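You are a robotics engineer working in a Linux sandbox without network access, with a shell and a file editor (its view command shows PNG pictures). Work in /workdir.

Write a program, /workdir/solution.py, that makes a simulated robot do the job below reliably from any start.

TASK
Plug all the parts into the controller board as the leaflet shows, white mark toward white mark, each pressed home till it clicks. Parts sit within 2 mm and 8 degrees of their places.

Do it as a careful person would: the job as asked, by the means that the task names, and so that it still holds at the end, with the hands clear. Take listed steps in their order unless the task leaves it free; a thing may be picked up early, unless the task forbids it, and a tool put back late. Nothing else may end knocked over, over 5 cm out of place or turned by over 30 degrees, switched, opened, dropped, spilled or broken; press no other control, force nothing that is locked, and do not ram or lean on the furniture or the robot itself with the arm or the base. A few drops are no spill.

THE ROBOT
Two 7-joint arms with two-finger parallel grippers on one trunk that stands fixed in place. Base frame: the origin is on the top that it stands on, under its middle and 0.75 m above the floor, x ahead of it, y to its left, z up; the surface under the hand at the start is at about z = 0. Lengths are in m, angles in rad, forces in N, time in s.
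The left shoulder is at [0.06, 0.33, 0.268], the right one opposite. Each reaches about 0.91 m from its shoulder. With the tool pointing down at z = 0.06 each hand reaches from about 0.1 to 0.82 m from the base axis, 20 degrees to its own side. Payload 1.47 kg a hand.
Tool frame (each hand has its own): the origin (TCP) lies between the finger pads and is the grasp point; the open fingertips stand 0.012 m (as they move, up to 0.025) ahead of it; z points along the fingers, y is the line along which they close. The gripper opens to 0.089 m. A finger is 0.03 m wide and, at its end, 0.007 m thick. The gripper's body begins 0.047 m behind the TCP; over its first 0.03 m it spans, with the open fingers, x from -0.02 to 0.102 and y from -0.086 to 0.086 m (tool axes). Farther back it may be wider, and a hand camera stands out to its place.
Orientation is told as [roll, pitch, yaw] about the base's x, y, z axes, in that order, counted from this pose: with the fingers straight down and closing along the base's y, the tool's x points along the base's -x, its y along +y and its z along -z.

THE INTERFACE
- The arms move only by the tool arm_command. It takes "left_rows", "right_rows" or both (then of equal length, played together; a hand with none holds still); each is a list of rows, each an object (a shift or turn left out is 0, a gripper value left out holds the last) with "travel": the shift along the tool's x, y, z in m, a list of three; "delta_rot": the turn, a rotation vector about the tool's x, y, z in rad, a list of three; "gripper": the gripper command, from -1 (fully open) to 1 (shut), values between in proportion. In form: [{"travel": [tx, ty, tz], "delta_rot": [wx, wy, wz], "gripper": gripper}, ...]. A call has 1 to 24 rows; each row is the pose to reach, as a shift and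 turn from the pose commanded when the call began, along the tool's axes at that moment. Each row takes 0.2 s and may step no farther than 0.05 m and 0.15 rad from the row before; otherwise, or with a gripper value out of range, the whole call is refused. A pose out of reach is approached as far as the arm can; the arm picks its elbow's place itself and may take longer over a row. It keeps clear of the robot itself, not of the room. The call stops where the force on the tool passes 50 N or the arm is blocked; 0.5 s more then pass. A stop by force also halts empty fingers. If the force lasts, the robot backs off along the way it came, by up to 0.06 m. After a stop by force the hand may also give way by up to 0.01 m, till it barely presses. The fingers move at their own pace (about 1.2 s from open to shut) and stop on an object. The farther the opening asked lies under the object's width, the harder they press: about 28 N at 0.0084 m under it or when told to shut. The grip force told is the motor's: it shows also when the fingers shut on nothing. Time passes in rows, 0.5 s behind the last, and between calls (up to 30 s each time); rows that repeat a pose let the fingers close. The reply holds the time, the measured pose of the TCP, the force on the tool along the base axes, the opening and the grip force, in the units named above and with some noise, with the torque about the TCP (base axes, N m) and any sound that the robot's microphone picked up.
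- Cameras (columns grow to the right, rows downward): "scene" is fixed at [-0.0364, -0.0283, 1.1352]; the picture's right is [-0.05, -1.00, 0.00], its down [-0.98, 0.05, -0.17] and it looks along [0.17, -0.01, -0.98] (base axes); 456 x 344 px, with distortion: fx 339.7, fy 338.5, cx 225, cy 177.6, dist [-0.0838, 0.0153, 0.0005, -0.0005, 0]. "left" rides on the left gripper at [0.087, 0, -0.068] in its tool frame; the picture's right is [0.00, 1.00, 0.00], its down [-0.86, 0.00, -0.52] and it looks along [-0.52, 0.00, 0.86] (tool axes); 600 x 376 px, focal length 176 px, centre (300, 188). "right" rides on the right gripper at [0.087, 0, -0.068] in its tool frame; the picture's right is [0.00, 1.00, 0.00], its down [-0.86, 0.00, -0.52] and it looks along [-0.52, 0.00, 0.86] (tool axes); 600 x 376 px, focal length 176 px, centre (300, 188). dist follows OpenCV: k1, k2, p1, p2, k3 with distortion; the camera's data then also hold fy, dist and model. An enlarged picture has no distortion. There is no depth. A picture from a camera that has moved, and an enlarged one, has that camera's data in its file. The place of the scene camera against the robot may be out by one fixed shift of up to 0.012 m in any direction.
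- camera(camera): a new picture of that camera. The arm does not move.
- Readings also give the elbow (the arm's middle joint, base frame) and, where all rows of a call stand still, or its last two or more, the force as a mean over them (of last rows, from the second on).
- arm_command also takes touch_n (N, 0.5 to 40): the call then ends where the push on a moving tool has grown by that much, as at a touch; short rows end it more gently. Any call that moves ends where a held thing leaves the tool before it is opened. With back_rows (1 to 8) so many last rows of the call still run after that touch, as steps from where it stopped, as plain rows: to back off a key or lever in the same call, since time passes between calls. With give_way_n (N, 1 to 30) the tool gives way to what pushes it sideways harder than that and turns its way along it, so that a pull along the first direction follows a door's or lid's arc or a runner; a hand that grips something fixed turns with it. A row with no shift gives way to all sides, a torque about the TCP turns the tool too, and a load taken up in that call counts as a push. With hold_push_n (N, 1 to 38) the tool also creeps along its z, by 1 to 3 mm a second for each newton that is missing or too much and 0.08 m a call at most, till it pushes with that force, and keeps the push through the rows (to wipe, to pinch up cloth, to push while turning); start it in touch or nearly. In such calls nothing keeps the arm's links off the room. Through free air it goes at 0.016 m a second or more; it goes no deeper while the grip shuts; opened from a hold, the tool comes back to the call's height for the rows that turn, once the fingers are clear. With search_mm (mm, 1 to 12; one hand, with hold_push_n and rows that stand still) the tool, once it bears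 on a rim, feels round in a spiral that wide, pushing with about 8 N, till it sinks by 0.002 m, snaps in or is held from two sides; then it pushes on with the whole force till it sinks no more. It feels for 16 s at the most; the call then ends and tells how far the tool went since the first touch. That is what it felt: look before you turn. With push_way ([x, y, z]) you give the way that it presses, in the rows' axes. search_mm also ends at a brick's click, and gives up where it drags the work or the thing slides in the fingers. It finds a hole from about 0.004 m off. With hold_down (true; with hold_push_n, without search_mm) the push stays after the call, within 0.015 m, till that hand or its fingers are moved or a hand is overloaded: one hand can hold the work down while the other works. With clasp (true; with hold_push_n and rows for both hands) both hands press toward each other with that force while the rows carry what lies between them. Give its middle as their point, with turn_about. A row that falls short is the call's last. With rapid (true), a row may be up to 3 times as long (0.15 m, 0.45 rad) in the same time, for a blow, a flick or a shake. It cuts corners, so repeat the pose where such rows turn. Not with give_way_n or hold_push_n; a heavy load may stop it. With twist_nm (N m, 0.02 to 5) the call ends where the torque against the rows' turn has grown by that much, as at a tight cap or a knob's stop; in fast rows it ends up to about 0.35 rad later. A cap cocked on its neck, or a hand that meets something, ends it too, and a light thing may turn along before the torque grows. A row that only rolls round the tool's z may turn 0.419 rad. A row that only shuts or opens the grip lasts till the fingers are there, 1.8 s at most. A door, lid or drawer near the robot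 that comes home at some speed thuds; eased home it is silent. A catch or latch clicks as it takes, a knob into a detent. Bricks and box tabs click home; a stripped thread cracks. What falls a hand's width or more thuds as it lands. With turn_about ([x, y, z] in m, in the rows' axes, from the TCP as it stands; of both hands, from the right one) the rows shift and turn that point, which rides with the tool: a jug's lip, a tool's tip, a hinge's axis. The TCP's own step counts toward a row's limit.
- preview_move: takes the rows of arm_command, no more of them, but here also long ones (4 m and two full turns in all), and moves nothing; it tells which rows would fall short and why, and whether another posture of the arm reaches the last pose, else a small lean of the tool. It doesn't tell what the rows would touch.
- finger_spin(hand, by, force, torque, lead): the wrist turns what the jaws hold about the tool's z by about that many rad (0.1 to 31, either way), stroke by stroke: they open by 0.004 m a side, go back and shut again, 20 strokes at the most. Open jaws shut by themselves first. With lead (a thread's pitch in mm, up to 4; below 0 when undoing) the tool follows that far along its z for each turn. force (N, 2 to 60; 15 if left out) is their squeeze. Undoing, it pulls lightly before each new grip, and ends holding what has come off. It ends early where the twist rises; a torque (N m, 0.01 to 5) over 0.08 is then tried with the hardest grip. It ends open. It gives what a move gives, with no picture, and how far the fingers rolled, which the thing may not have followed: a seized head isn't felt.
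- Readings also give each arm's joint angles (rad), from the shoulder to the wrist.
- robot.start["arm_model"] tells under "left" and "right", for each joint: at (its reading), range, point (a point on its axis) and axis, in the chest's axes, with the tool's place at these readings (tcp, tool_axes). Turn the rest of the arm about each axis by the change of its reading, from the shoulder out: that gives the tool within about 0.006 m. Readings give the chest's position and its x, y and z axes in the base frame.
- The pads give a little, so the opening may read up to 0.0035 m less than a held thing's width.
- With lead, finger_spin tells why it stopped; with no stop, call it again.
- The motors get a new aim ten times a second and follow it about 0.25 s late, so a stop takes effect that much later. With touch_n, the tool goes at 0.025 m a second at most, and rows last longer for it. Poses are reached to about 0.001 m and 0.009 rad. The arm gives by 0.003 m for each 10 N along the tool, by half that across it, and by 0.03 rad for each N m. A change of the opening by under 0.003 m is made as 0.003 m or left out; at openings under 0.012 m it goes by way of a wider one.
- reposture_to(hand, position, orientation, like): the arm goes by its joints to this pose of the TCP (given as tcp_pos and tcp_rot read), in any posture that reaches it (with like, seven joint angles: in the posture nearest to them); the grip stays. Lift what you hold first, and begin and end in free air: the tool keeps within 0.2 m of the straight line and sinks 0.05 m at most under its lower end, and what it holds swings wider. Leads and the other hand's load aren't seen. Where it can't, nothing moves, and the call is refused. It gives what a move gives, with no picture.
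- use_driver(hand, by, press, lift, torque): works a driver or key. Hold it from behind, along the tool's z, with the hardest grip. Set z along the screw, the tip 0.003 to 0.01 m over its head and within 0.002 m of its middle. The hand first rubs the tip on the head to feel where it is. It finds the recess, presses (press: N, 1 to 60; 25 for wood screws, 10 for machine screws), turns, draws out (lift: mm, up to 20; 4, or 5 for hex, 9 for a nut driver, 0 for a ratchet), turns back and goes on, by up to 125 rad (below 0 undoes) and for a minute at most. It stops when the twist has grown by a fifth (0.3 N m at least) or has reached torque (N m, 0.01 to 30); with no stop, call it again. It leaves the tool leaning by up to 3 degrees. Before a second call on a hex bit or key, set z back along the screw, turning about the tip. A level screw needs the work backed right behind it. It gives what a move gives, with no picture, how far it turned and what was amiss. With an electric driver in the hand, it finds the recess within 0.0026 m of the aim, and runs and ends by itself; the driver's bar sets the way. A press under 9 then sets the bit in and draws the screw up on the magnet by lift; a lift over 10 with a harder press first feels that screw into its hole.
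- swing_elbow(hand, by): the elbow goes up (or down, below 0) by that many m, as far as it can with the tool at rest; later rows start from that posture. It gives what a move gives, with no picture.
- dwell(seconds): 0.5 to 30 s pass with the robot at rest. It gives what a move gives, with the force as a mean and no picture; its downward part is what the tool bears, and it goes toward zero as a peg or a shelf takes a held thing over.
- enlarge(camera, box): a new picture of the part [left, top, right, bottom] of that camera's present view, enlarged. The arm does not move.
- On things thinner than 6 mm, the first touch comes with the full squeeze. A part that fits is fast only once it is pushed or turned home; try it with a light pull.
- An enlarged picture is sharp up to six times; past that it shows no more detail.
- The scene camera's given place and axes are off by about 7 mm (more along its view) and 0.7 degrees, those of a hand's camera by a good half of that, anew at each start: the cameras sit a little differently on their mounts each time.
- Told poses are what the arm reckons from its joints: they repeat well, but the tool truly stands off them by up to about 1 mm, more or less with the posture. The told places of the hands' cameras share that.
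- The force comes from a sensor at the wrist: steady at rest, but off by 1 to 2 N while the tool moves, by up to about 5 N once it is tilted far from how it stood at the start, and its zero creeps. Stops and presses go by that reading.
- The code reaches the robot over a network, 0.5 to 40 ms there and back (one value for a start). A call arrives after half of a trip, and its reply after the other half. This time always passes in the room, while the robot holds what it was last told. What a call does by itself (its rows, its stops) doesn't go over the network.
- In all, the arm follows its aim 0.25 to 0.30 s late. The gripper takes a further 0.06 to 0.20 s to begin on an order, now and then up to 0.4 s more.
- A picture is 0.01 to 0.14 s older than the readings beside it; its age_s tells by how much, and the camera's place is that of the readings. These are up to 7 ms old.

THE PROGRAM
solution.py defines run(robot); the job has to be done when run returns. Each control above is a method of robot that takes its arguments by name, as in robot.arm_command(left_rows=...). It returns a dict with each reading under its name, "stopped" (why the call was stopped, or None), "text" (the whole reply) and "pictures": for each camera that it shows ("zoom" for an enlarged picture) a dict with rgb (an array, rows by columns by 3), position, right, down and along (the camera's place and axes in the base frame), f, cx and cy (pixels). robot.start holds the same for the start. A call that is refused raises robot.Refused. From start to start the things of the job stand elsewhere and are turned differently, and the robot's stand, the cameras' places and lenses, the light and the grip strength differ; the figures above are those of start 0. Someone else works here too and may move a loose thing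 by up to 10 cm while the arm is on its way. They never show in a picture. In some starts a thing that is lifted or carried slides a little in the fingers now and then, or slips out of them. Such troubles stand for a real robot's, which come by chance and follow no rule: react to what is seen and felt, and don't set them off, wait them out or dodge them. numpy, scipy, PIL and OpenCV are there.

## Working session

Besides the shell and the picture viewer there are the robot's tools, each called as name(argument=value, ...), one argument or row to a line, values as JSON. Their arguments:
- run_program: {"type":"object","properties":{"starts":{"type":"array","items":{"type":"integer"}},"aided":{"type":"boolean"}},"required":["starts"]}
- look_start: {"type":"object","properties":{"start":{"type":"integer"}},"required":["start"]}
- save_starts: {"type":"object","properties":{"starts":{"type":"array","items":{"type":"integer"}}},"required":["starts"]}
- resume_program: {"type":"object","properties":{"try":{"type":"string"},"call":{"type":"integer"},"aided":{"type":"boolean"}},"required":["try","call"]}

Start 0 reads:
time_s: 0.0
left_tcp_pos: [0.3822, 0.0854, 0.2868]
left_tcp_rot: [0.002, 0.002, -0.001]
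left_force: [0.0, 0.0, 0.1]
left_ft_torque: [0.01, 0.0, 0.0]
left_grip_width: 0.0887
left_grip_force: 0.1
left_joint angles: [0.834, -0.251, -0.166, 2.129, -0.044, 1.262, -2.456]
left_elbow: [0.051, 0.3531, 0.565]
right_tcp_pos: [0.3897, -0.2496, 0.3327]
right_tcp_rot: [0.0, 0.0, -0.001]
right_force: [0.0, 0.0, -0.1]
right_ft_torque: [0.0, 0.0, 0.0]
right_grip_width: 0.0887
right_grip_force: 0.0
right_joint angles: [1.293, -0.717, -0.73, 2.162, -0.454, 1.557, -2.433]
right_elbow: [0.0492, -0.4959, 0.5149]
chest position: [-0.0, -0.0001, 0.268]
chest axes: [[1.0, -0.0004, 0.0], [0.0004, 1.0, 0.0], [0.0, 0.0, 1.0]]
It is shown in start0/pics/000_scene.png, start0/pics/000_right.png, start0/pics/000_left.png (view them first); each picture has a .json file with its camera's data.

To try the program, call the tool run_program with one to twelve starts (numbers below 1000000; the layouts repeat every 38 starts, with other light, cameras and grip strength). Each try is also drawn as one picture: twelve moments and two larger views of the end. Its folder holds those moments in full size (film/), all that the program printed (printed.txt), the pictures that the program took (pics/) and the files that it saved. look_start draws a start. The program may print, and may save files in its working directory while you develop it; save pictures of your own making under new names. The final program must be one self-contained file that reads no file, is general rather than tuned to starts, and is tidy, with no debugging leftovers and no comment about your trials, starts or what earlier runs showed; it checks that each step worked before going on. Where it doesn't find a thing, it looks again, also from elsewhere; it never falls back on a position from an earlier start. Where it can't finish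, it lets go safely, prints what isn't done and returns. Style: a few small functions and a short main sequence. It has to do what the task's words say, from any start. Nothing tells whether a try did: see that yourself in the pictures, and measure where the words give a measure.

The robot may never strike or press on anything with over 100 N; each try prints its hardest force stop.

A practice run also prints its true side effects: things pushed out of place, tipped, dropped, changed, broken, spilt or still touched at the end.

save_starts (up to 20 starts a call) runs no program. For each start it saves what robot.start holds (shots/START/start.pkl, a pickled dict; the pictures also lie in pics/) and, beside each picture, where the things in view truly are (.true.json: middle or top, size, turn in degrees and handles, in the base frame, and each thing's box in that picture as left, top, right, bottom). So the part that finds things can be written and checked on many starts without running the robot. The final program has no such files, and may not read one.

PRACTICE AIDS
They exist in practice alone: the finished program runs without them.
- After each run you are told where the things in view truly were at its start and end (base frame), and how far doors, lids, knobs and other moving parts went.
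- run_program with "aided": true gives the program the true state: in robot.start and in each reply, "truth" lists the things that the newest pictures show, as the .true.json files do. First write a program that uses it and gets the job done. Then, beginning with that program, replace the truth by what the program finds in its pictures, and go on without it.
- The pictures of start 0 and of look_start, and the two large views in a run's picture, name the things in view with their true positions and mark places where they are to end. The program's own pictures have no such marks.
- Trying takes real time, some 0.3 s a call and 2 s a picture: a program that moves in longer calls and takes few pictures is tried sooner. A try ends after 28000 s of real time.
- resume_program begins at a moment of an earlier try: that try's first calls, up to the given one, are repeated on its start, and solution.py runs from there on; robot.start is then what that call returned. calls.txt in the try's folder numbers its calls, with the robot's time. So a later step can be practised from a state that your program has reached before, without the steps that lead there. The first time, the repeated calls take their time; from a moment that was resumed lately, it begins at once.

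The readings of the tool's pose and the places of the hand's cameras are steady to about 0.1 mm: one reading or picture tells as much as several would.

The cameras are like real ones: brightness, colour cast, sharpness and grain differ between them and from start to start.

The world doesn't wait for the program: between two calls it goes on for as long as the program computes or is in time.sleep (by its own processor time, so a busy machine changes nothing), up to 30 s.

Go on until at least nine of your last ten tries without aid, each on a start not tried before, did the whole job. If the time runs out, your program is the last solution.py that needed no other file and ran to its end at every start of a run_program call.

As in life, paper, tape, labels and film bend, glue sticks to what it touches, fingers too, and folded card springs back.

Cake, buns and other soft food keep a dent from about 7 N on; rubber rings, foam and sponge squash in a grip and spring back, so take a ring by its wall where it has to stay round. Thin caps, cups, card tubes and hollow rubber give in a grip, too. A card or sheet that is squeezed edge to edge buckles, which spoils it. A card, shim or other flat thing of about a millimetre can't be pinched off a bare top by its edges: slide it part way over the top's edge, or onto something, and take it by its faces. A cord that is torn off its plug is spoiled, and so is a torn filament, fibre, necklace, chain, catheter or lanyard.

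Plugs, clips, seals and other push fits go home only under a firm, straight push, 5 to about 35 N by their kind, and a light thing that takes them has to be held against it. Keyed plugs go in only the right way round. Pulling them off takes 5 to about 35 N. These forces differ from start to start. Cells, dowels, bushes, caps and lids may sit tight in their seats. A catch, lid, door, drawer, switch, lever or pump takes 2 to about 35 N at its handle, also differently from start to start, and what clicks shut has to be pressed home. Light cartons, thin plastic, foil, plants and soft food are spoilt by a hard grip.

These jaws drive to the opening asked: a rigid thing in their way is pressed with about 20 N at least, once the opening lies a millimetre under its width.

```bash
cd /workdir; ls -laR . | head -50; cat start0/pics/*.json; nproc; free -g; python3 -V
```

```text
.:
total 16
drwxr-xr-x  4 agent agent 4096 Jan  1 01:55 .
drwxr-xr-x 22 root  root  4096 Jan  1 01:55 ..
drwxr-xr-x  2 agent agent 4096 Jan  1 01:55 pics
drwxr-xr-x  3 agent agent 4096 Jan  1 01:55 start0

./pics:
total 8
drwxr-xr-x 2 agent agent 4096 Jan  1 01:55 .
drwxr-xr-x 4 agent agent 4096 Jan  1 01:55 ..

./start0:
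total 12
drwxr-xr-x 3 agent agent 4096 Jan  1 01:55 .
drwxr-xr-x 4 agent agent 4096 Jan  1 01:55 ..
drwxr-xr-x 2 agent agent 4096 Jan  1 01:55 pics

./start0/pics:
total 984
drwxr-xr-x 2 agent agent   4096 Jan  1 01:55 .
drwxr-xr-x 3 agent agent   4096 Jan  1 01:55 ..
-rw-r--r-- 1 agent agent    193 Jan  1  1970 000_left.json
-rw-r--r-- 1 agent agent 382208 Jan  1  1970 000_left.png
-rw-r--r-- 1 agent agent    194 Jan  1  1970 000_right.json
-rw-r--r-- 1 agent agent 370277 Jan  1  1970 000_right.png
-rw-r--r-- 1 agent agent    279 Jan  1  1970 000_scene.json
-rw-r--r-- 1 agent agent 227846 Jan  1  1970 000_scene.png
{"position": [0.2948, 0.0855, 0.3545], "right": [-0.0009, 1.0, 0.0019], "down": [0.857, -0.0002, 0.5154], "along": [0.5154, 0.002, -0.857], "f": 175.7, "cx": 300.0, "cy": 188.0, "age_s": 0.029}{"position": [0.3029, -0.2497, 0.3996], "right": [-0.0007, 1.0, -0.0003], "down": [0.8559, 0.0008, 0.5172], "along": [0.5172, 0.0, -0.8559], "f": 175.7, "cx": 300.0, "cy": 188.0, "age_s": 0.034}{"position": [-0.0364, -0.0283, 1.1352], "right": [-0.053, -0.9986, 0.0], "down": [-0.9833, 0.0522, -0.1745], "along": [0.1742, -0.0093, -0.9847], "f": 339.7, "cx": 225.0, "cy": 177.6, "fy": 338.5, "dist": [-0.0838, 0.0153, 0.0005, -0.0005, 0], "model": "radial", "age_s": 0.048}2
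               total        used        free      shared  buff/cache   available
Mem:               3           0           3           0           0           3
Swap:              0           0           0
Python 3.13.15
```

View /workdir/start0/pics/000_scene.png

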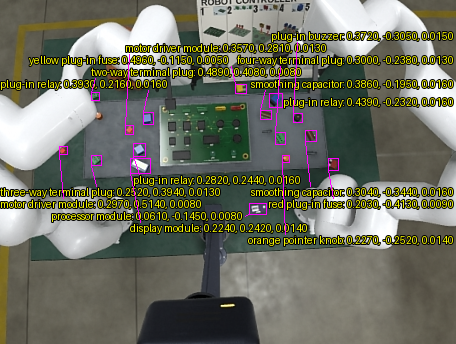

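View /workdir/start0/pics/000_left.png

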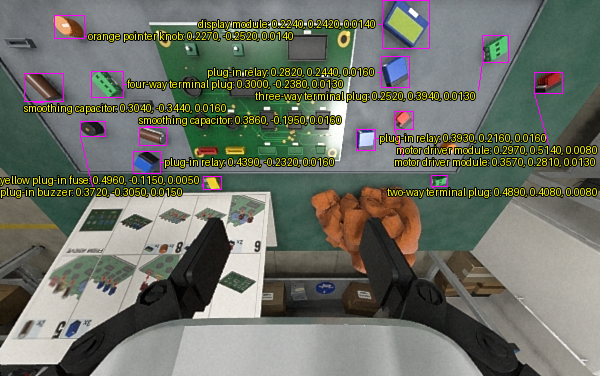

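View /workdir/start0/pics/000_right.png

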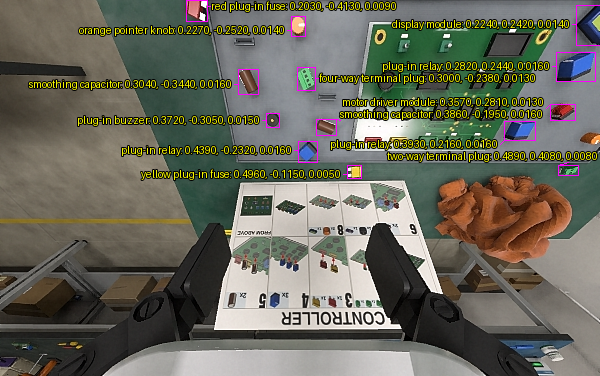

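save_starts(
  starts=[0,1,2,3,4,5,6,7,8,9,10,11,12,13,14,15,16,17,18,19],
)

```text
shots/0: start.pkl, pics/000_scene.true.json, pics/000_right.true.json, pics/000_left.true.json
shots/1: start.pkl, pics/000_scene.true.json, pics/000_right.true.json, pics/000_left.true.json
shots/2: start.pkl, pics/000_scene.true.json, pics/000_right.true.json, pics/000_left.true.json
shots/3: start.pkl, pics/000_scene.true.json, pics/000_right.true.json, pics/000_left.true.json
shots/4: start.pkl, pics/000_scene.true.json, pics/000_right.true.json, pics/000_left.true.json
shots/5: start.pkl, pics/000_scene.true.json, pics/000_right.true.json, pics/000_left.true.json
shots/6: start.pkl, pics/000_scene.true.json, pics/000_right.true.json, pics/000_left.true.json
shots/7: start.pkl, pics/000_scene.true.json, pics/000_right.true.json, pics/000_left.true.json
shots/8: start.pkl, pics/000_scene.true.json, pics/000_right.true.json, pics/000_left.true.json
shots/9: start.pkl, pics/000_scene.true.json, pics/000_right.true.json, pics/000_left.true.json
shots/10: start.pkl, pics/000_scene.true.json, pics/000_right.true.json, pics/000_left.true.json
shots/11: start.pkl, pics/000_scene.true.json, pics/000_right.true.json, pics/000_left.true.json
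shots/12: start.pkl, pics/000_scene.true.json, pics/000_right.true.json, pics/000_left.true.json
shots/13: start.pkl, pics/000_scene.true.json, pics/000_right.true.json, pics/000_left.true.json
shots/14: start.pkl, pics/000_scene.true.json, pics/000_right.true.json, pics/000_left.true.json
shots/15: start.pkl, pics/000_scene.true.json, pics/000_right.true.json, pics/000_left.true.json
shots/16: start.pkl, pics/000_scene.true.json, pics/000_right.true.json, pics/000_left.true.json
shots/17: start.pkl, pics/000_scene.true.json, pics/000_right.true.json, pics/000_left.true.json
shots/18: start.pkl, pics/000_scene.true.json, pics/000_right.true.json, pics/000_left.true.json
shots/19: start.pkl, pics/000_scene.true.json, pics/000_right.true.json, pics/000_left.true.json
```

look_start(
  start=1,
)

```text
time_s: 0.0
left_tcp_pos: [0.3757, 0.1104, 0.309]
left_tcp_rot: [0.0, 0.0, 0.0]
left_force: [0.0, 0.0, -0.1]
left_ft_torque: [0.0, 0.0, 0.0]
left_grip_width: 0.0888
left_grip_force: 0.1
left_joint angles: [1.052, -0.349, -0.375, 2.131, -0.129, 1.339, -2.416]
left_elbow: [0.0498, 0.387, 0.56]
right_tcp_pos: [0.373, -0.2734, 0.2965]
right_tcp_rot: [0.0, 0.0, 0.0]
right_force: [0.1, 0.1, 0.1]
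right_ft_torque: [-0.02, 0.01, 0.0]
right_grip_width: 0.0888
right_grip_force: 0.0
right_joint angles: [1.234, -0.833, -0.735, 2.316, -0.52, 1.518, -2.424]
right_elbow: [0.0299, -0.5211, 0.4942]
chest position: [-0.0, -0.0, 0.2681]
chest axes: [[1.0, -0.0004, 0.0], [0.0004, 1.0, 0.0], [0.0, 0.0, 1.0]]
pictures: runs/002_start1/pics/000_scene.png, runs/002_start1/pics/000_right.png, runs/002_start1/pics/000_left.png
```

```bash
cd /workdir; ls shots/0 shots/0/pics; cat shots/0/pics/000_scene.true.json; echo; python3 -c "
import pickle
d=pickle.load(open('shots/0/start.pkl','rb'))
for k,v in d.items():
    if k=='pictures':
        for c,p in v.items(): print(c,{a:(b if a!='rgb' else b.shape) for a,b in p.items()})
    else: print(k,':',v)
"
```

```text
shots/0:
pics
start.pkl

shots/0/pics:
000_left.json
000_left.png
000_left.true.json
000_right.json
000_right.png
000_right.true.json
000_scene.json
000_scene.png
000_scene.true.json
{"time_s": 0.0, "things": [{"name": "plug-in relay", "centre": [0.393, 0.216, 0.016], "size": [0.022, 0.028, 0.034], "yaw": 5.0, "tilt": 90, "foot_top_z": [0.005, 0.027], "box": [143, 112, 153, 124]}, {"name": "plug-in relay", "centre": [0.282, 0.244, 0.016], "size": [0.022, 0.028, 0.034], "yaw": 30.0, "tilt": 90, "foot_top_z": [0.005, 0.027], "box": [133, 143, 145, 156]}, {"name": "plug-in relay", "centre": [0.439, -0.232, 0.016], "size": [0.022, 0.028, 0.034], "yaw": 134.0, "tilt": 90, "foot_top_z": [0.005, 0.027], "box": [269, 93, 282, 107]}, {"name": "smoothing capacitor", "centre": [0.386, -0.195, 0.016], "size": [0.022, 0.022, 0.035], "yaw": 159.0, "tilt": 90, "foot_top_z": [0.005, 0.027], "box": [260, 110, 271, 119]}, {"name": "smoothing capacitor", "centre": [0.304, -0.344, 0.016], "size": [0.022, 0.022, 0.035], "yaw": -68.0, "tilt":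 90, "foot_top_z": [0.004, 0.028], "box": [305, 130, 316, 141]}, {"name": "two-way terminal plug", "centre": [0.489, 0.408, 0.008], "size": [0.016, 0.015, 0.024], "yaw": 18.0, "tilt": 90, "foot_top_z": [0.0, 0.015], "box": [91, 92, 99, 100]}, {"name": "three-way terminal plug", "centre": [0.252, 0.394, 0.013], "size": [0.024, 0.015, 0.024], "yaw": 35.0, "tilt": 90, "foot_top_z": [0.005, 0.02], "box": [91, 155, 101, 165]}, {"name": "four-way terminal plug", "centre": [0.3, -0.238, 0.013], "size": [0.031, 0.015, 0.024], "yaw": -154.0, "tilt": 90, "foot_top_z": [0.005, 0.02], "box": [275, 132, 285, 144]}, {"name": "yellow plug-in fuse", "centre": [0.496, -0.115, 0.005], "size": [0.03, 0.01, 0.031], "yaw": -171.0, "tilt": 88, "foot_top_z": [-0.001, 0.011], "box": [235, 84, 246, 93]}, {"name": "red plug-in fuse", "centre": [0.203, -0.413, 0.009], "size": [0.03, 0.01, 0.031], "yaw": -24.0, "tilt": 106, "foot_top_z": [0.0, 0.019], "box": [328, 158, 338, 170]}, {"name": "motor driver module", "centre": [0.297, 0.514, 0.008], "size": [0.017, 0.023, 0.023], "yaw": -144.0, "tilt": 94, "foot_top_z": [-0.001, 0.018], "box": [59, 146, 67, 154]}, {"name": "motor driver module", "centre": [0.357, 0.281, 0.013], "size": [0.017, 0.023, 0.023], "yaw": -129.0, "tilt": 94, "foot_top_z": [0.004, 0.023], "box": [125, 125, 133, 134]}, {"name": "processor module", "centre": [0.061, -0.145, 0.008], "size": [0.053, 0.027, 0.016], "yaw": -83.0, "tilt": 0, "foot_top_z": [0.0, 0.016], "box": [249, 203, 266, 214]}, {"name": "plug-in buzzer", "centre": [0.372, -0.305, 0.015], "size": [0.025, 0.025, 0.019], "yaw": 76.0, "tilt": 0, "foot_top_z": [0.005, 0.024], "box": [293, 113, 302, 122]}, {"name": "display module", "centre": [0.224, 0.242, 0.014], "size": [0.058, 0.031, 0.018], "yaw": -117.0, "tilt": 0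, "foot_top_z": [0.005, 0.023], "box": [130, 158, 150, 173]}, {"name": "orange pointer knob", "centre": [0.227, -0.252, 0.014], "size": [0.021, 0.021, 0.018], "yaw": -179.0, "tilt": 0, "foot_top_z": [0.005, 0.023], "box": [282, 155, 289, 162]}]}
stopped : None
text : time_s: 0.0
left_tcp_pos: [0.3822, 0.0854, 0.2868]
left_tcp_rot: [0.002, 0.002, -0.001]
left_force: [0.0, 0.0, 0.1]
left_ft_torque: [0.01, 0.0, 0.0]
left_grip_width: 0.0887
left_grip_force: 0.1
left_joint angles: [0.834, -0.251, -0.166, 2.129, -0.044, 1.262, -2.456]
left_elbow: [0.051, 0.3531, 0.565]
right_tcp_pos: [0.3897, -0.2496, 0.3327]
right_tcp_rot: [0.0, 0.0, -0.001]
right_force: [0.0, 0.0, -0.1]
right_ft_torque: [0.0, 0.0, 0.0]
right_grip_width: 0.0887
right_grip_force: 0.0
right_joint angles: [1.293, -0.717, -0.73, 2.162, -0.454, 1.557, -2.433]
right_elbow: [0.0492, -0.4959, 0.5149]
chest position: [-0.0, -0.0001, 0.268]
chest axes: [[1.0, -0.0004, 0.0], [0.0004, 1.0, 0.0], [0.0, 0.0, 1.0]]
time_s : 0.0
left_tcp_pos : [0.3822, 0.0854, 0.2868]
left_tcp_rot : [0.002, 0.002, -0.001]
left_force : [0.0, 0.0, 0.1]
left_ft_torque : [0.01, 0.0, 0.0]
left_grip_width : 0.0887
left_grip_force : 0.1
left_joint angles : [0.834, -0.251, -0.166, 2.129, -0.044, 1.262, -2.456]
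left_elbow : [0.051, 0.3531, 0.565]
right_tcp_pos : [0.3897, -0.2496, 0.3327]
right_tcp_rot : [0.0, 0.0, -0.001]
right_force : [0.0, 0.0, -0.1]
right_ft_torque : [0.0, 0.0, 0.0]
right_grip_width : 0.0887
right_grip_force : 0.0
right_joint angles : [1.293, -0.717, -0.73, 2.162, -0.454, 1.557, -2.433]
right_elbow : [0.0492, -0.4959, 0.5149]
chest position : [-0.0, -0.0001, 0.268]
chest axes : [[1.0, -0.0004, 0.0], [0.0004, 1.0, 0.0], [0.0, 0.0, 1.0]]
scene {'position': array([-0.0364, -0.0283,  1.1352]), 'right': array([-0.053 , -0.9986,  0.    ]), 'down': array([-0.9833,  0.0522, -0.1745]), 'along': array([ 0.1742, -0.0093, -0.9847]), 'f': 339.7, 'cx': 225.0, 'cy': 177.6, 'fy': 338.5, 'dist': array([-0.0838,  0.0153,  0.0005, -0.0005,  0.    ]), 'model': 'radial', 'age_s': 0.048, 'rgb': (344, 456, 3)}
right {'position': array([ 0.3029, -0.2497,  0.3996]), 'right': array([-7.e-04,  1.e+00, -3.e-04]), 'down': array([8.559e-01, 8.000e-04, 5.172e-01]), 'along': array([ 0.5172,  0.    , -0.8559]), 'f': 175.7, 'cx': 300.0, 'cy': 188.0, 'age_s': 0.034, 'rgb': (376, 600, 3)}
left {'position': array([0.2948, 0.0855, 0.3545]), 'right': array([-9.0e-04,  1.0e+00,  1.9e-03]), 'down': array([ 8.570e-01, -2.000e-04,  5.154e-01]), 'along': array([ 0.5154,  0.002 , -0.857 ]), 'f': 175.7, 'cx': 300.0, 'cy': 188.0, 'age_s': 0.029, 'rgb': (376, 600, 3)}
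arm_model : {'left': {'at': [0.83427, -0.25168, -0.16546, 2.12983, -0.04346, 1.26205, -2.45498], 'range': [[-3.05433, 3.05433], [-2.02458, 2.05949], [-3.05433, 3.05433], [-0.05236, 3.15905], [-3.05433, 3.05433], [-1.65806, 3.10669], [-3.05433, 3.05433]], 'point': [[0.06, 0.33, 0.0], [0.06, 0.33, 0.0], [0.011, 0.384, 0.2838], [0.0511, 0.3527, 0.2967], [0.3236, 0.1334, 0.2658], [0.3236, 0.1334, 0.2658], [0.3823, 0.0854, 0.1687]], 'axis': [[0.0, 0.0, -1.0], [0.7408, 0.6718, 0.0], [0.1672, -0.1844, -0.9685], [0.6235, 0.7808, -0.041], [-0.7362, 0.6039, 0.3055], [0.6343, 0.7731, 0.0004], [0.001, -0.0014, 1.0]], 'slides': [False, False, False, False, False, False, False], 'tcp': [0.3821, 0.0856, 0.0189], 'tool_axes': [[-1.0, 0.0005, 0.001], [0.0005, 1.0, 0.0014], [-0.001, 0.0014, -1.0]]}, 'right': {'at': [1.29346, -0.71733, -0.72867, 2.16281, -0.45396, 1.55718, -2.43281], 'range': [[-3.05433, 3.05433], [-2.02458, 2.05949], [-3.05433, 3.05433], [-0.05236, 3.15905], [-3.05433, 3.05433], [-1.65806, 3.10669], [-3.05433, 3.05433]], 'point': [[0.06, -0.33, 0.0], [0.06, -0.33, 0.0], [0.0073, -0.5153, 0.2208], [0.049, -0.4964, 0.2466], [0.3319, -0.2989, 0.3116], [0.3319, -0.2989, 0.3116], [0.3897, -0.2495, 0.2146]], 'axis': [[0.0, 0.0, 1.0], [-0.9618, 0.2737, 0.0], [-0.1799, -0.6323, 0.7535], [-0.5802, 0.6868, 0.4378], [0.7596, 0.6503, -0.0135], [-0.6503, 0.7596, -0.0008], [0.0006, -0.0005, -1.0]], 'slides': [False, False, False, False, False, False, False], 'tcp': [0.3898, -0.2496, 0.0648], 'tool_axes': [[-1.0, 0.0007, -0.0006], [0.0007, 1.0, -0.0005], [0.0006, -0.0005, -1.0]]}}
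```

View /workdir/runs/002_start1/pics/000_scene.png

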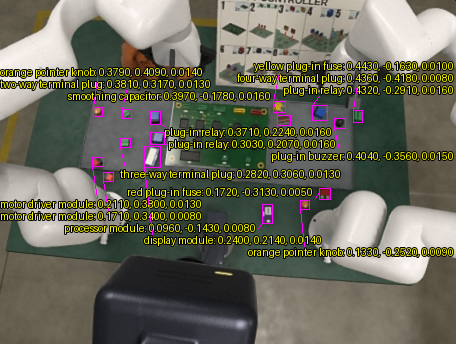

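```bash
cd /workdir; cat > tl.py <<'E'
import json,sys
for s in sys.argv[1:]:
    T={}
    for c in ['scene','left','right']:
        for t in json.load(open(f'shots/{s}/pics/000_{c}.true.json'))['things']:
            T.setdefault((t['name'],tuple(t['centre'])),[t,''])[1]+=c[0]
    print('start',s,len(T))
    for k,(t,c) in T.items():
        print('  ',t['name'].ljust(26),t['centre'],t['size'],t['yaw'],t['tilt'],t['foot_top_z'],c,{a:b for a,b in t.items() if a not in('name','centre','size','yaw','tilt','foot_top_z','box')} or '')
E
python3 tl.py 0 1 2 3 4
python3 -c "
from PIL import Image
for s in range(4):
  ims=[Image.open(f'shots/{s}/pics/000_{c}.png').convert('RGB') for c in ['scene','left','right']]
  ims[0].resize((456*3,344*3),Image.BICUBIC).save(f'/tmp/s{s}.png')
  o=Image.new('RGB',(1200,1504)); o.paste(ims[1].rotate(180).resize((1200,752),Image.BICUBIC),(0,0)); o.paste(ims[2].rotate(180).resize((1200,752),Image.BICUBIC),(0,752)); o.save(f'/tmp/h{s}.png')
"
```

```text
start 0 16
   plug-in relay              [0.393, 0.216, 0.016] [0.022, 0.028, 0.034] 5.0 90 [0.005, 0.027] slr 
   plug-in relay              [0.282, 0.244, 0.016] [0.022, 0.028, 0.034] 30.0 90 [0.005, 0.027] slr 
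   plug-in relay              [0.439, -0.232, 0.016] [0.022, 0.028, 0.034] 134.0 90 [0.005, 0.027] slr 
   smoothing capacitor        [0.386, -0.195, 0.016] [0.022, 0.022, 0.035] 159.0 90 [0.005, 0.027] slr 
   smoothing capacitor        [0.304, -0.344, 0.016] [0.022, 0.022, 0.035] -68.0 90 [0.004, 0.028] slr 
   two-way terminal plug      [0.489, 0.408, 0.008] [0.016, 0.015, 0.024] 18.0 90 [0.0, 0.015] slr 
   three-way terminal plug    [0.252, 0.394, 0.013] [0.024, 0.015, 0.024] 35.0 90 [0.005, 0.02] slr 
   four-way terminal plug     [0.3, -0.238, 0.013] [0.031, 0.015, 0.024] -154.0 90 [0.005, 0.02] slr 
   yellow plug-in fuse        [0.496, -0.115, 0.005] [0.03, 0.01, 0.031] -171.0 88 [-0.001, 0.011] slr 
   red plug-in fuse           [0.203, -0.413, 0.009] [0.03, 0.01, 0.031] -24.0 106 [0.0, 0.019] slr 
   motor driver module        [0.297, 0.514, 0.008] [0.017, 0.023, 0.023] -144.0 94 [-0.001, 0.018] slr 
   motor driver module        [0.357, 0.281, 0.013] [0.017, 0.023, 0.023] -129.0 94 [0.004, 0.023] slr 
   processor module           [0.061, -0.145, 0.008] [0.053, 0.027, 0.016] -83.0 0 [0.0, 0.016] slr 
   plug-in buzzer             [0.372, -0.305, 0.015] [0.025, 0.025, 0.019] 76.0 0 [0.005, 0.024] slr 
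   display module             [0.224, 0.242, 0.014] [0.058, 0.031, 0.018] -117.0 0 [0.005, 0.023] slr 
   orange pointer knob        [0.227, -0.252, 0.014] [0.021, 0.021, 0.018] -179.0 0 [0.005, 0.023] slr 
start 1 16
   plug-in relay              [0.371, 0.224, 0.016] [0.022, 0.028, 0.034] -173.0 90 [0.005, 0.027] slr 
   plug-in relay              [0.303, 0.207, 0.016] [0.022, 0.028, 0.034] 87.0 90 [0.005, 0.027] slr 
   plug-in relay              [0.432, -0.291, 0.016] [0.022, 0.028, 0.034] 66.0 90 [0.005, 0.027] slr 
   smoothing capacitor        [0.397, -0.178, 0.016] [0.022, 0.022, 0.035] -163.0 90 [0.004, 0.028] slr 
   two-way terminal plug      [0.381, 0.317, 0.013] [0.016, 0.015, 0.024] -54.0 90 [0.005, 0.02] slr 
   three-way terminal plug    [0.282, 0.306, 0.013] [0.024, 0.015, 0.024] 95.0 90 [0.005, 0.02] slr 
   four-way terminal plug     [0.436, -0.418, 0.008] [0.031, 0.015, 0.024] 174.0 90 [0.0, 0.015] slr 
   yellow plug-in fuse        [0.443, -0.163, 0.01] [0.03, 0.01, 0.031] 164.0 88 [0.004, 0.016] slr 
   red plug-in fuse           [0.172, -0.313, 0.005] [0.03, 0.01, 0.031] 92.0 88 [-0.001, 0.011] slr 
   motor driver module        [0.211, 0.38, 0.013] [0.017, 0.023, 0.023] 136.0 94 [0.004, 0.023] slr 
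   motor driver module        [0.171, 0.34, 0.008] [0.017, 0.023, 0.023] -109.0 94 [-0.001, 0.018] slr 
   processor module           [0.096, -0.143, 0.008] [0.053, 0.027, 0.016] -176.0 0 [0.0, 0.016] slr 
   plug-in buzzer             [0.404, -0.356, 0.015] [0.025, 0.025, 0.019] 94.0 0 [0.005, 0.024] slr 
   display module             [0.24, 0.214, 0.014] [0.058, 0.031, 0.018] -11.0 0 [0.005, 0.023] slr 
   orange pointer knob        [0.133, -0.252, 0.009] [0.021, 0.021, 0.018] -82.0 0 [0.0, 0.018] slr 
   orange pointer knob        [0.379, 0.409, 0.014] [0.021, 0.021, 0.018] -106.0 0 [0.005, 0.023] slr 
start 2 16
   plug-in relay              [0.394, 0.023, 0.016] [0.022, 0.028, 0.034] -114.0 90 [0.005, 0.027] slr 
   plug-in relay              [0.309, 0.03, 0.016] [0.022, 0.028, 0.034] 115.0 90 [0.005, 0.027] slr 
   plug-in relay              [0.373, -0.551, 0.016] [0.022, 0.028, 0.034] 25.0 90 [0.005, 0.027] slr 
   smoothing capacitor        [0.376, -0.401, 0.016] [0.022, 0.022, 0.035] 120.0 90 [0.005, 0.027] slr 
   smoothing capacitor        [0.282, -0.479, 0.016] [0.022, 0.022, 0.035] -9.0 90 [0.005, 0.027] slr 
   two-way terminal plug      [0.454, 0.216, 0.013] [0.016, 0.015, 0.024] 155.0 90 [0.005, 0.02] slr 
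   three-way terminal plug    [0.052, 0.106, 0.008] [0.024, 0.015, 0.024] -20.0 90 [0.0, 0.015] slr 
   four-way terminal plug     [0.478, -0.618, 0.008] [0.031, 0.015, 0.024] -41.0 90 [0.0, 0.015] slr 
   yellow plug-in fuse        [0.33, -0.395, 0.021] [0.03, 0.01, 0.031] -90.0 0 [0.005, 0.036] slr 
   red plug-in fuse           [0.217, -0.562, 0.01] [0.03, 0.01, 0.031] -119.0 88 [0.004, 0.016] slr 
   motor driver module        [0.25, 0.133, 0.013] [0.017, 0.023, 0.023] 1.0 94 [0.004, 0.023] slr 
   motor driver module        [0.248, 0.217, 0.013] [0.017, 0.023, 0.023] 136.0 94 [0.004, 0.023] slr 
   processor module           [0.236, -0.429, 0.013] [0.053, 0.027, 0.016] -173.0 0 [0.005, 0.021] slr 
   plug-in buzzer             [0.352, -0.495, 0.015] [0.025, 0.025, 0.019] -2.0 0 [0.005, 0.024] slr 
   display module             [0.221, 0.071, 0.014] [0.058, 0.031, 0.018] -92.0 0 [0.005, 0.023] slr 
   orange pointer knob        [0.156, -0.469, 0.009] [0.021, 0.021, 0.018] 89.0 0 [0.0, 0.018] slr 
start 3 16
   plug-in relay              [0.438, 0.333, 0.016] [0.022, 0.028, 0.034] -134.0 90 [0.005, 0.027] slr 
   plug-in relay              [0.262, 0.313, 0.016] [0.022, 0.028, 0.034] -116.0 90 [0.005, 0.027] slr 
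   plug-in relay              [0.379, -0.28, 0.016] [0.022, 0.028, 0.034] 176.0 90 [0.005, 0.027] slr 
   smoothing capacitor        [0.387, -0.1, 0.016] [0.022, 0.022, 0.035] -150.0 90 [0.004, 0.028] slr 
   smoothing capacitor        [0.264, -0.349, 0.011] [0.022, 0.022, 0.035] 180.0 90 [0.0, 0.022] slr 
   two-way terminal plug      [0.435, 0.513, 0.013] [0.016, 0.015, 0.024] 42.0 90 [0.005, 0.02] slr 
   three-way terminal plug    [0.229, 0.523, 0.013] [0.024, 0.015, 0.024] 83.0 90 [0.005, 0.02] slr 
   four-way terminal plug     [0.371, -0.189, 0.013] [0.031, 0.015, 0.024] 131.0 90 [0.005, 0.02] slr 
   yellow plug-in fuse        [0.442, -0.114, 0.01] [0.03, 0.01, 0.031] 102.0 88 [0.004, 0.016] slr 
   red plug-in fuse           [0.098, -0.191, 0.005] [0.03, 0.01, 0.031] -137.0 88 [-0.001, 0.011] slr 
   motor driver module        [0.34, 0.511, 0.013] [0.017, 0.023, 0.023] -80.0 94 [0.004, 0.023] slr 
   motor driver module        [0.271, 0.557, 0.008] [0.017, 0.023, 0.023] -23.0 94 [-0.001, 0.018] slr 
   processor module           [0.148, -0.014, 0.008] [0.053, 0.027, 0.016] 97.0 0 [0.0, 0.016] slr 
   plug-in buzzer             [0.291, -0.171, 0.015] [0.025, 0.025, 0.019] -67.0 0 [0.005, 0.024] slr 
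   orange pointer knob        [0.231, -0.156, 0.014] [0.021, 0.021, 0.018] -27.0 0 [0.005, 0.023] slr 
   orange pointer knob        [0.32, 0.375, 0.014] [0.021, 0.021, 0.018] 124.0 0 [0.005, 0.023] slr 
start 4 16
   plug-in relay              [0.458, 0.298, 0.016] [0.022, 0.028, 0.034] 2.0 90 [0.005, 0.027] slr 
   plug-in relay              [0.326, 0.315, 0.016] [0.022, 0.028, 0.034] 12.0 90 [0.005, 0.027] slr 
   plug-in relay              [0.369, -0.231, 0.016] [0.022, 0.028, 0.034] -26.0 90 [0.005, 0.027] slr 
   smoothing capacitor        [0.399, -0.079, 0.016] [0.022, 0.022, 0.035] -4.0 90 [0.002, 0.03] slr 
   smoothing capacitor        [0.303, -0.353, 0.011] [0.022, 0.022, 0.035] 49.0 90 [0.0, 0.022] slr 
   two-way terminal plug      [0.298, 0.359, 0.013] [0.016, 0.015, 0.024] 45.0 90 [0.005, 0.02] slr 
   three-way terminal plug    [0.324, 0.577, 0.008] [0.024, 0.015, 0.024] -28.0 90 [0.0, 0.015] slr 
   four-way terminal plug     [0.391, -0.139, 0.013] [0.031, 0.015, 0.024] -109.0 90 [0.005, 0.02] slr 
   yellow plug-in fuse        [0.442, -0.104, 0.01] [0.03, 0.01, 0.031] 20.0 88 [0.004, 0.016] slr 
   red plug-in fuse           [0.176, -0.18, 0.005] [0.03, 0.01, 0.031] -25.0 88 [-0.001, 0.011] slr 
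   motor driver module        [0.135, 0.464, 0.008] [0.017, 0.023, 0.023] 83.0 94 [-0.001, 0.018] slr 
   motor driver module        [0.297, 0.502, 0.013] [0.017, 0.023, 0.023] 45.0 94 [0.004, 0.023] slr 
   processor module           [0.112, -0.024, 0.008] [0.053, 0.027, 0.016] 75.0 0 [0.0, 0.016] slr 
   plug-in buzzer             [0.357, -0.277, 0.015] [0.025, 0.025, 0.019] -126.0 0 [0.005, 0.024] slr 
   display module             [0.17, 0.17, 0.009] [0.058, 0.031, 0.018] 89.0 0 [0.0, 0.018] slr 
   orange pointer knob        [0.169, -0.288, 0.009] [0.021, 0.021, 0.018] 0.0 0 [0.0, 0.018] slr 
```

View /tmp/s0.png

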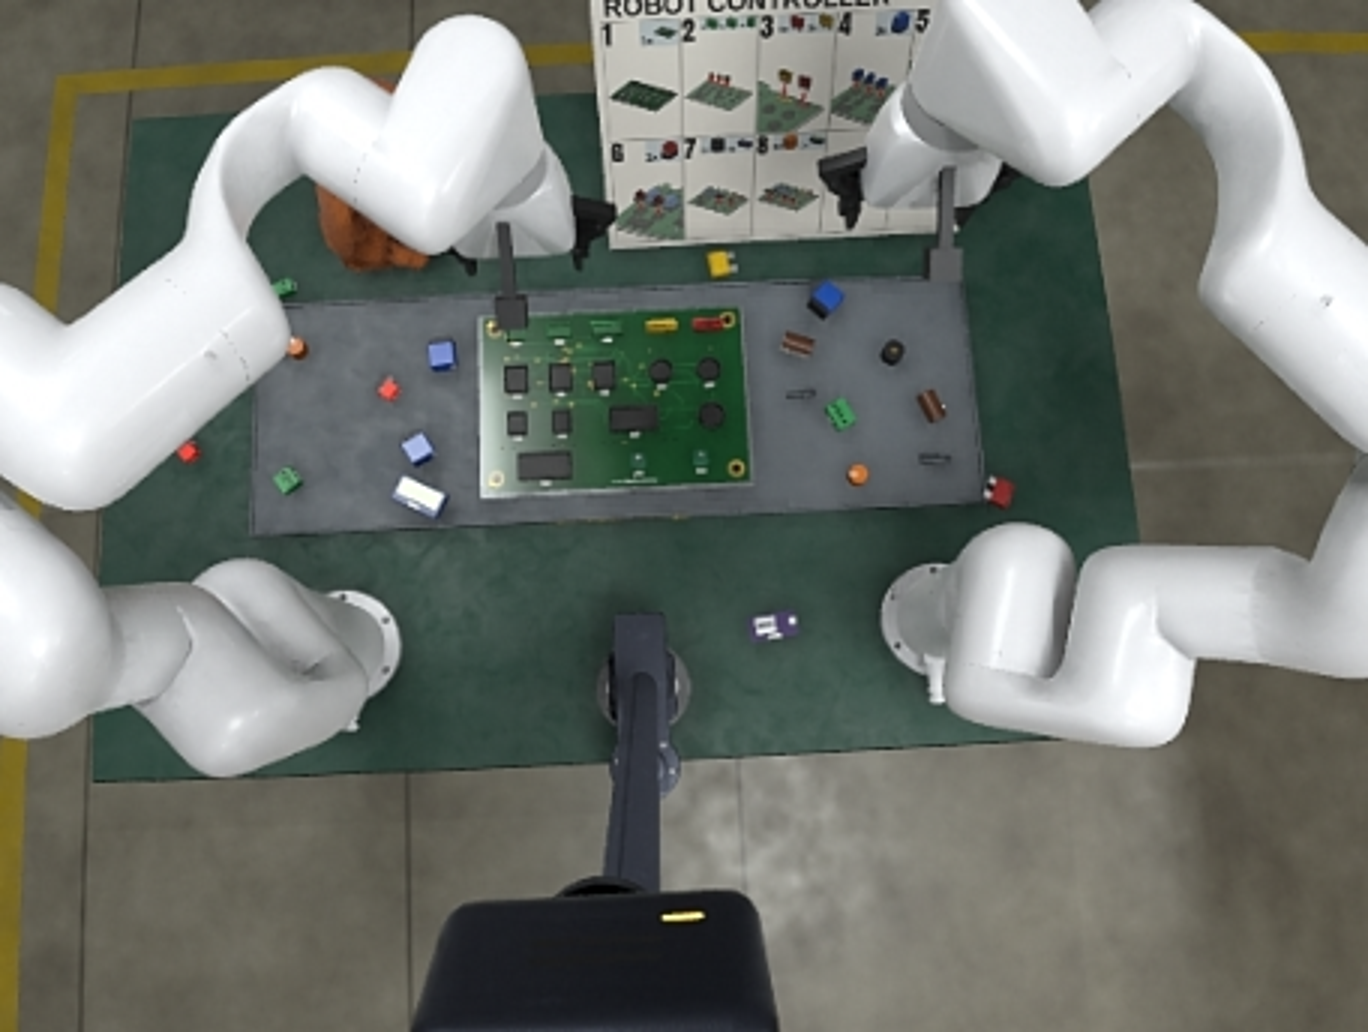

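View /tmp/h0.png

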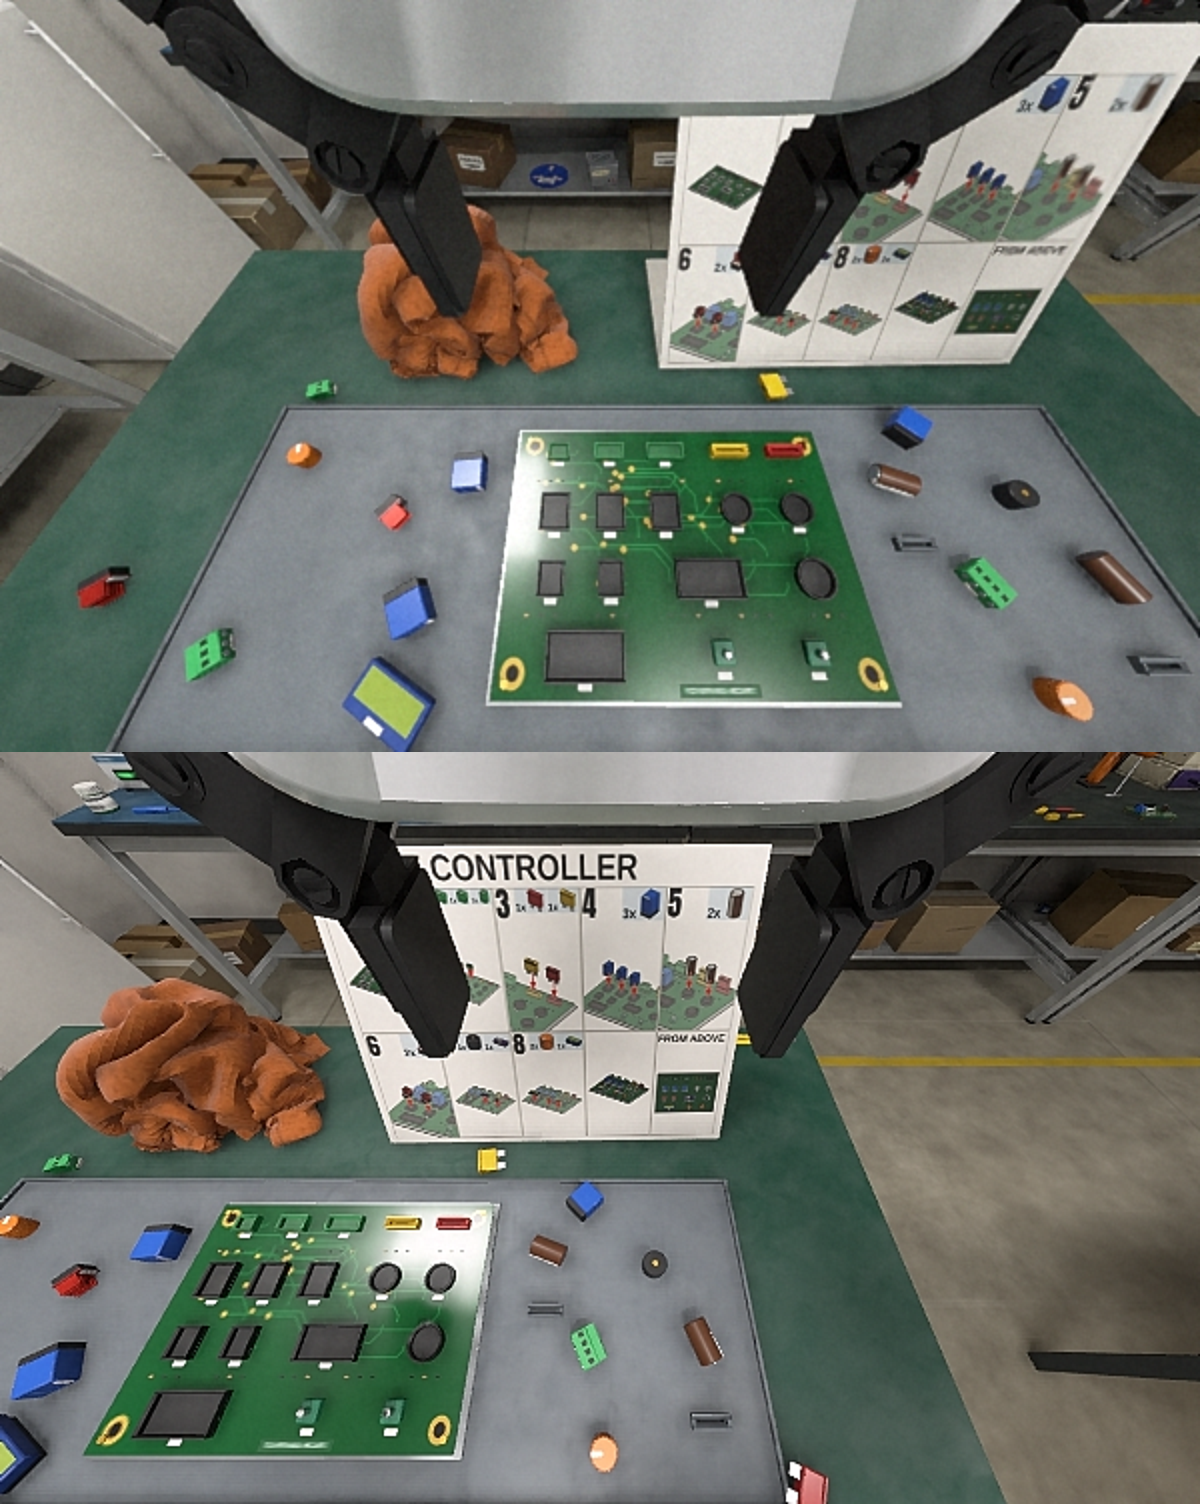

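save_starts(
  starts=[20,21,22,23,24,25,26,27,28,29,30,31,32,33,34,35,36,37,38,39],
)

```text
shots/20: start.pkl, pics/000_scene.true.json, pics/000_right.true.json, pics/000_left.true.json
shots/21: start.pkl, pics/000_scene.true.json, pics/000_right.true.json, pics/000_left.true.json
shots/22: start.pkl, pics/000_scene.true.json, pics/000_right.true.json, pics/000_left.true.json
shots/23: start.pkl, pics/000_scene.true.json, pics/000_right.true.json, pics/000_left.true.json
shots/24: start.pkl, pics/000_scene.true.json, pics/000_right.true.json, pics/000_left.true.json
shots/25: start.pkl, pics/000_scene.true.json, pics/000_right.true.json, pics/000_left.true.json
shots/26: start.pkl, pics/000_scene.true.json, pics/000_right.true.json, pics/000_left.true.json
shots/27: start.pkl, pics/000_scene.true.json, pics/000_right.true.json, pics/000_left.true.json
shots/28: start.pkl, pics/000_scene.true.json, pics/000_right.true.json, pics/000_left.true.json
shots/29: start.pkl, pics/000_scene.true.json, pics/000_right.true.json, pics/000_left.true.json
shots/30: start.pkl, pics/000_scene.true.json, pics/000_right.true.json, pics/000_left.true.json
shots/31: start.pkl, pics/000_scene.true.json, pics/000_right.true.json, pics/000_left.true.json
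shots/32: start.pkl, pics/000_scene.true.json, pics/000_right.true.json, pics/000_left.true.json
shots/33: start.pkl, pics/000_scene.true.json, pics/000_right.true.json, pics/000_left.true.json
shots/34: start.pkl, pics/000_scene.true.json, pics/000_right.true.json, pics/000_left.true.json
shots/35: start.pkl, pics/000_scene.true.json, pics/000_right.true.json, pics/000_left.true.json
shots/36: start.pkl, pics/000_scene.true.json, pics/000_right.true.json, pics/000_left.true.json
shots/37: start.pkl, pics/000_scene.true.json, pics/000_right.true.json, pics/000_left.true.json
shots/38: start.pkl, pics/000_scene.true.json, pics/000_right.true.json, pics/000_left.true.json
shots/39: start.pkl, pics/000_scene.true.json, pics/000_right.true.json, pics/000_left.true.json
```

```bash
cd /workdir; python3 -c "
from PIL import Image, ImageDraw
for k in range(2):
  o=Image.new('RGB',(456*4,270*5))
  for i in range(20):
    s=k*20+i
    try: im=Image.open(f'shots/{s}/pics/000_scene.png').convert('RGB').crop((0,0,456,270))
    except Exception as e: continue
    ImageDraw.Draw(im).text((3,3),str(s),fill='yellow')
    o.paste(im,(456*(i%4),270*(i//4)))
  o.save(f'/tmp/all{k}.png')
"
```

```text
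(no output)
```

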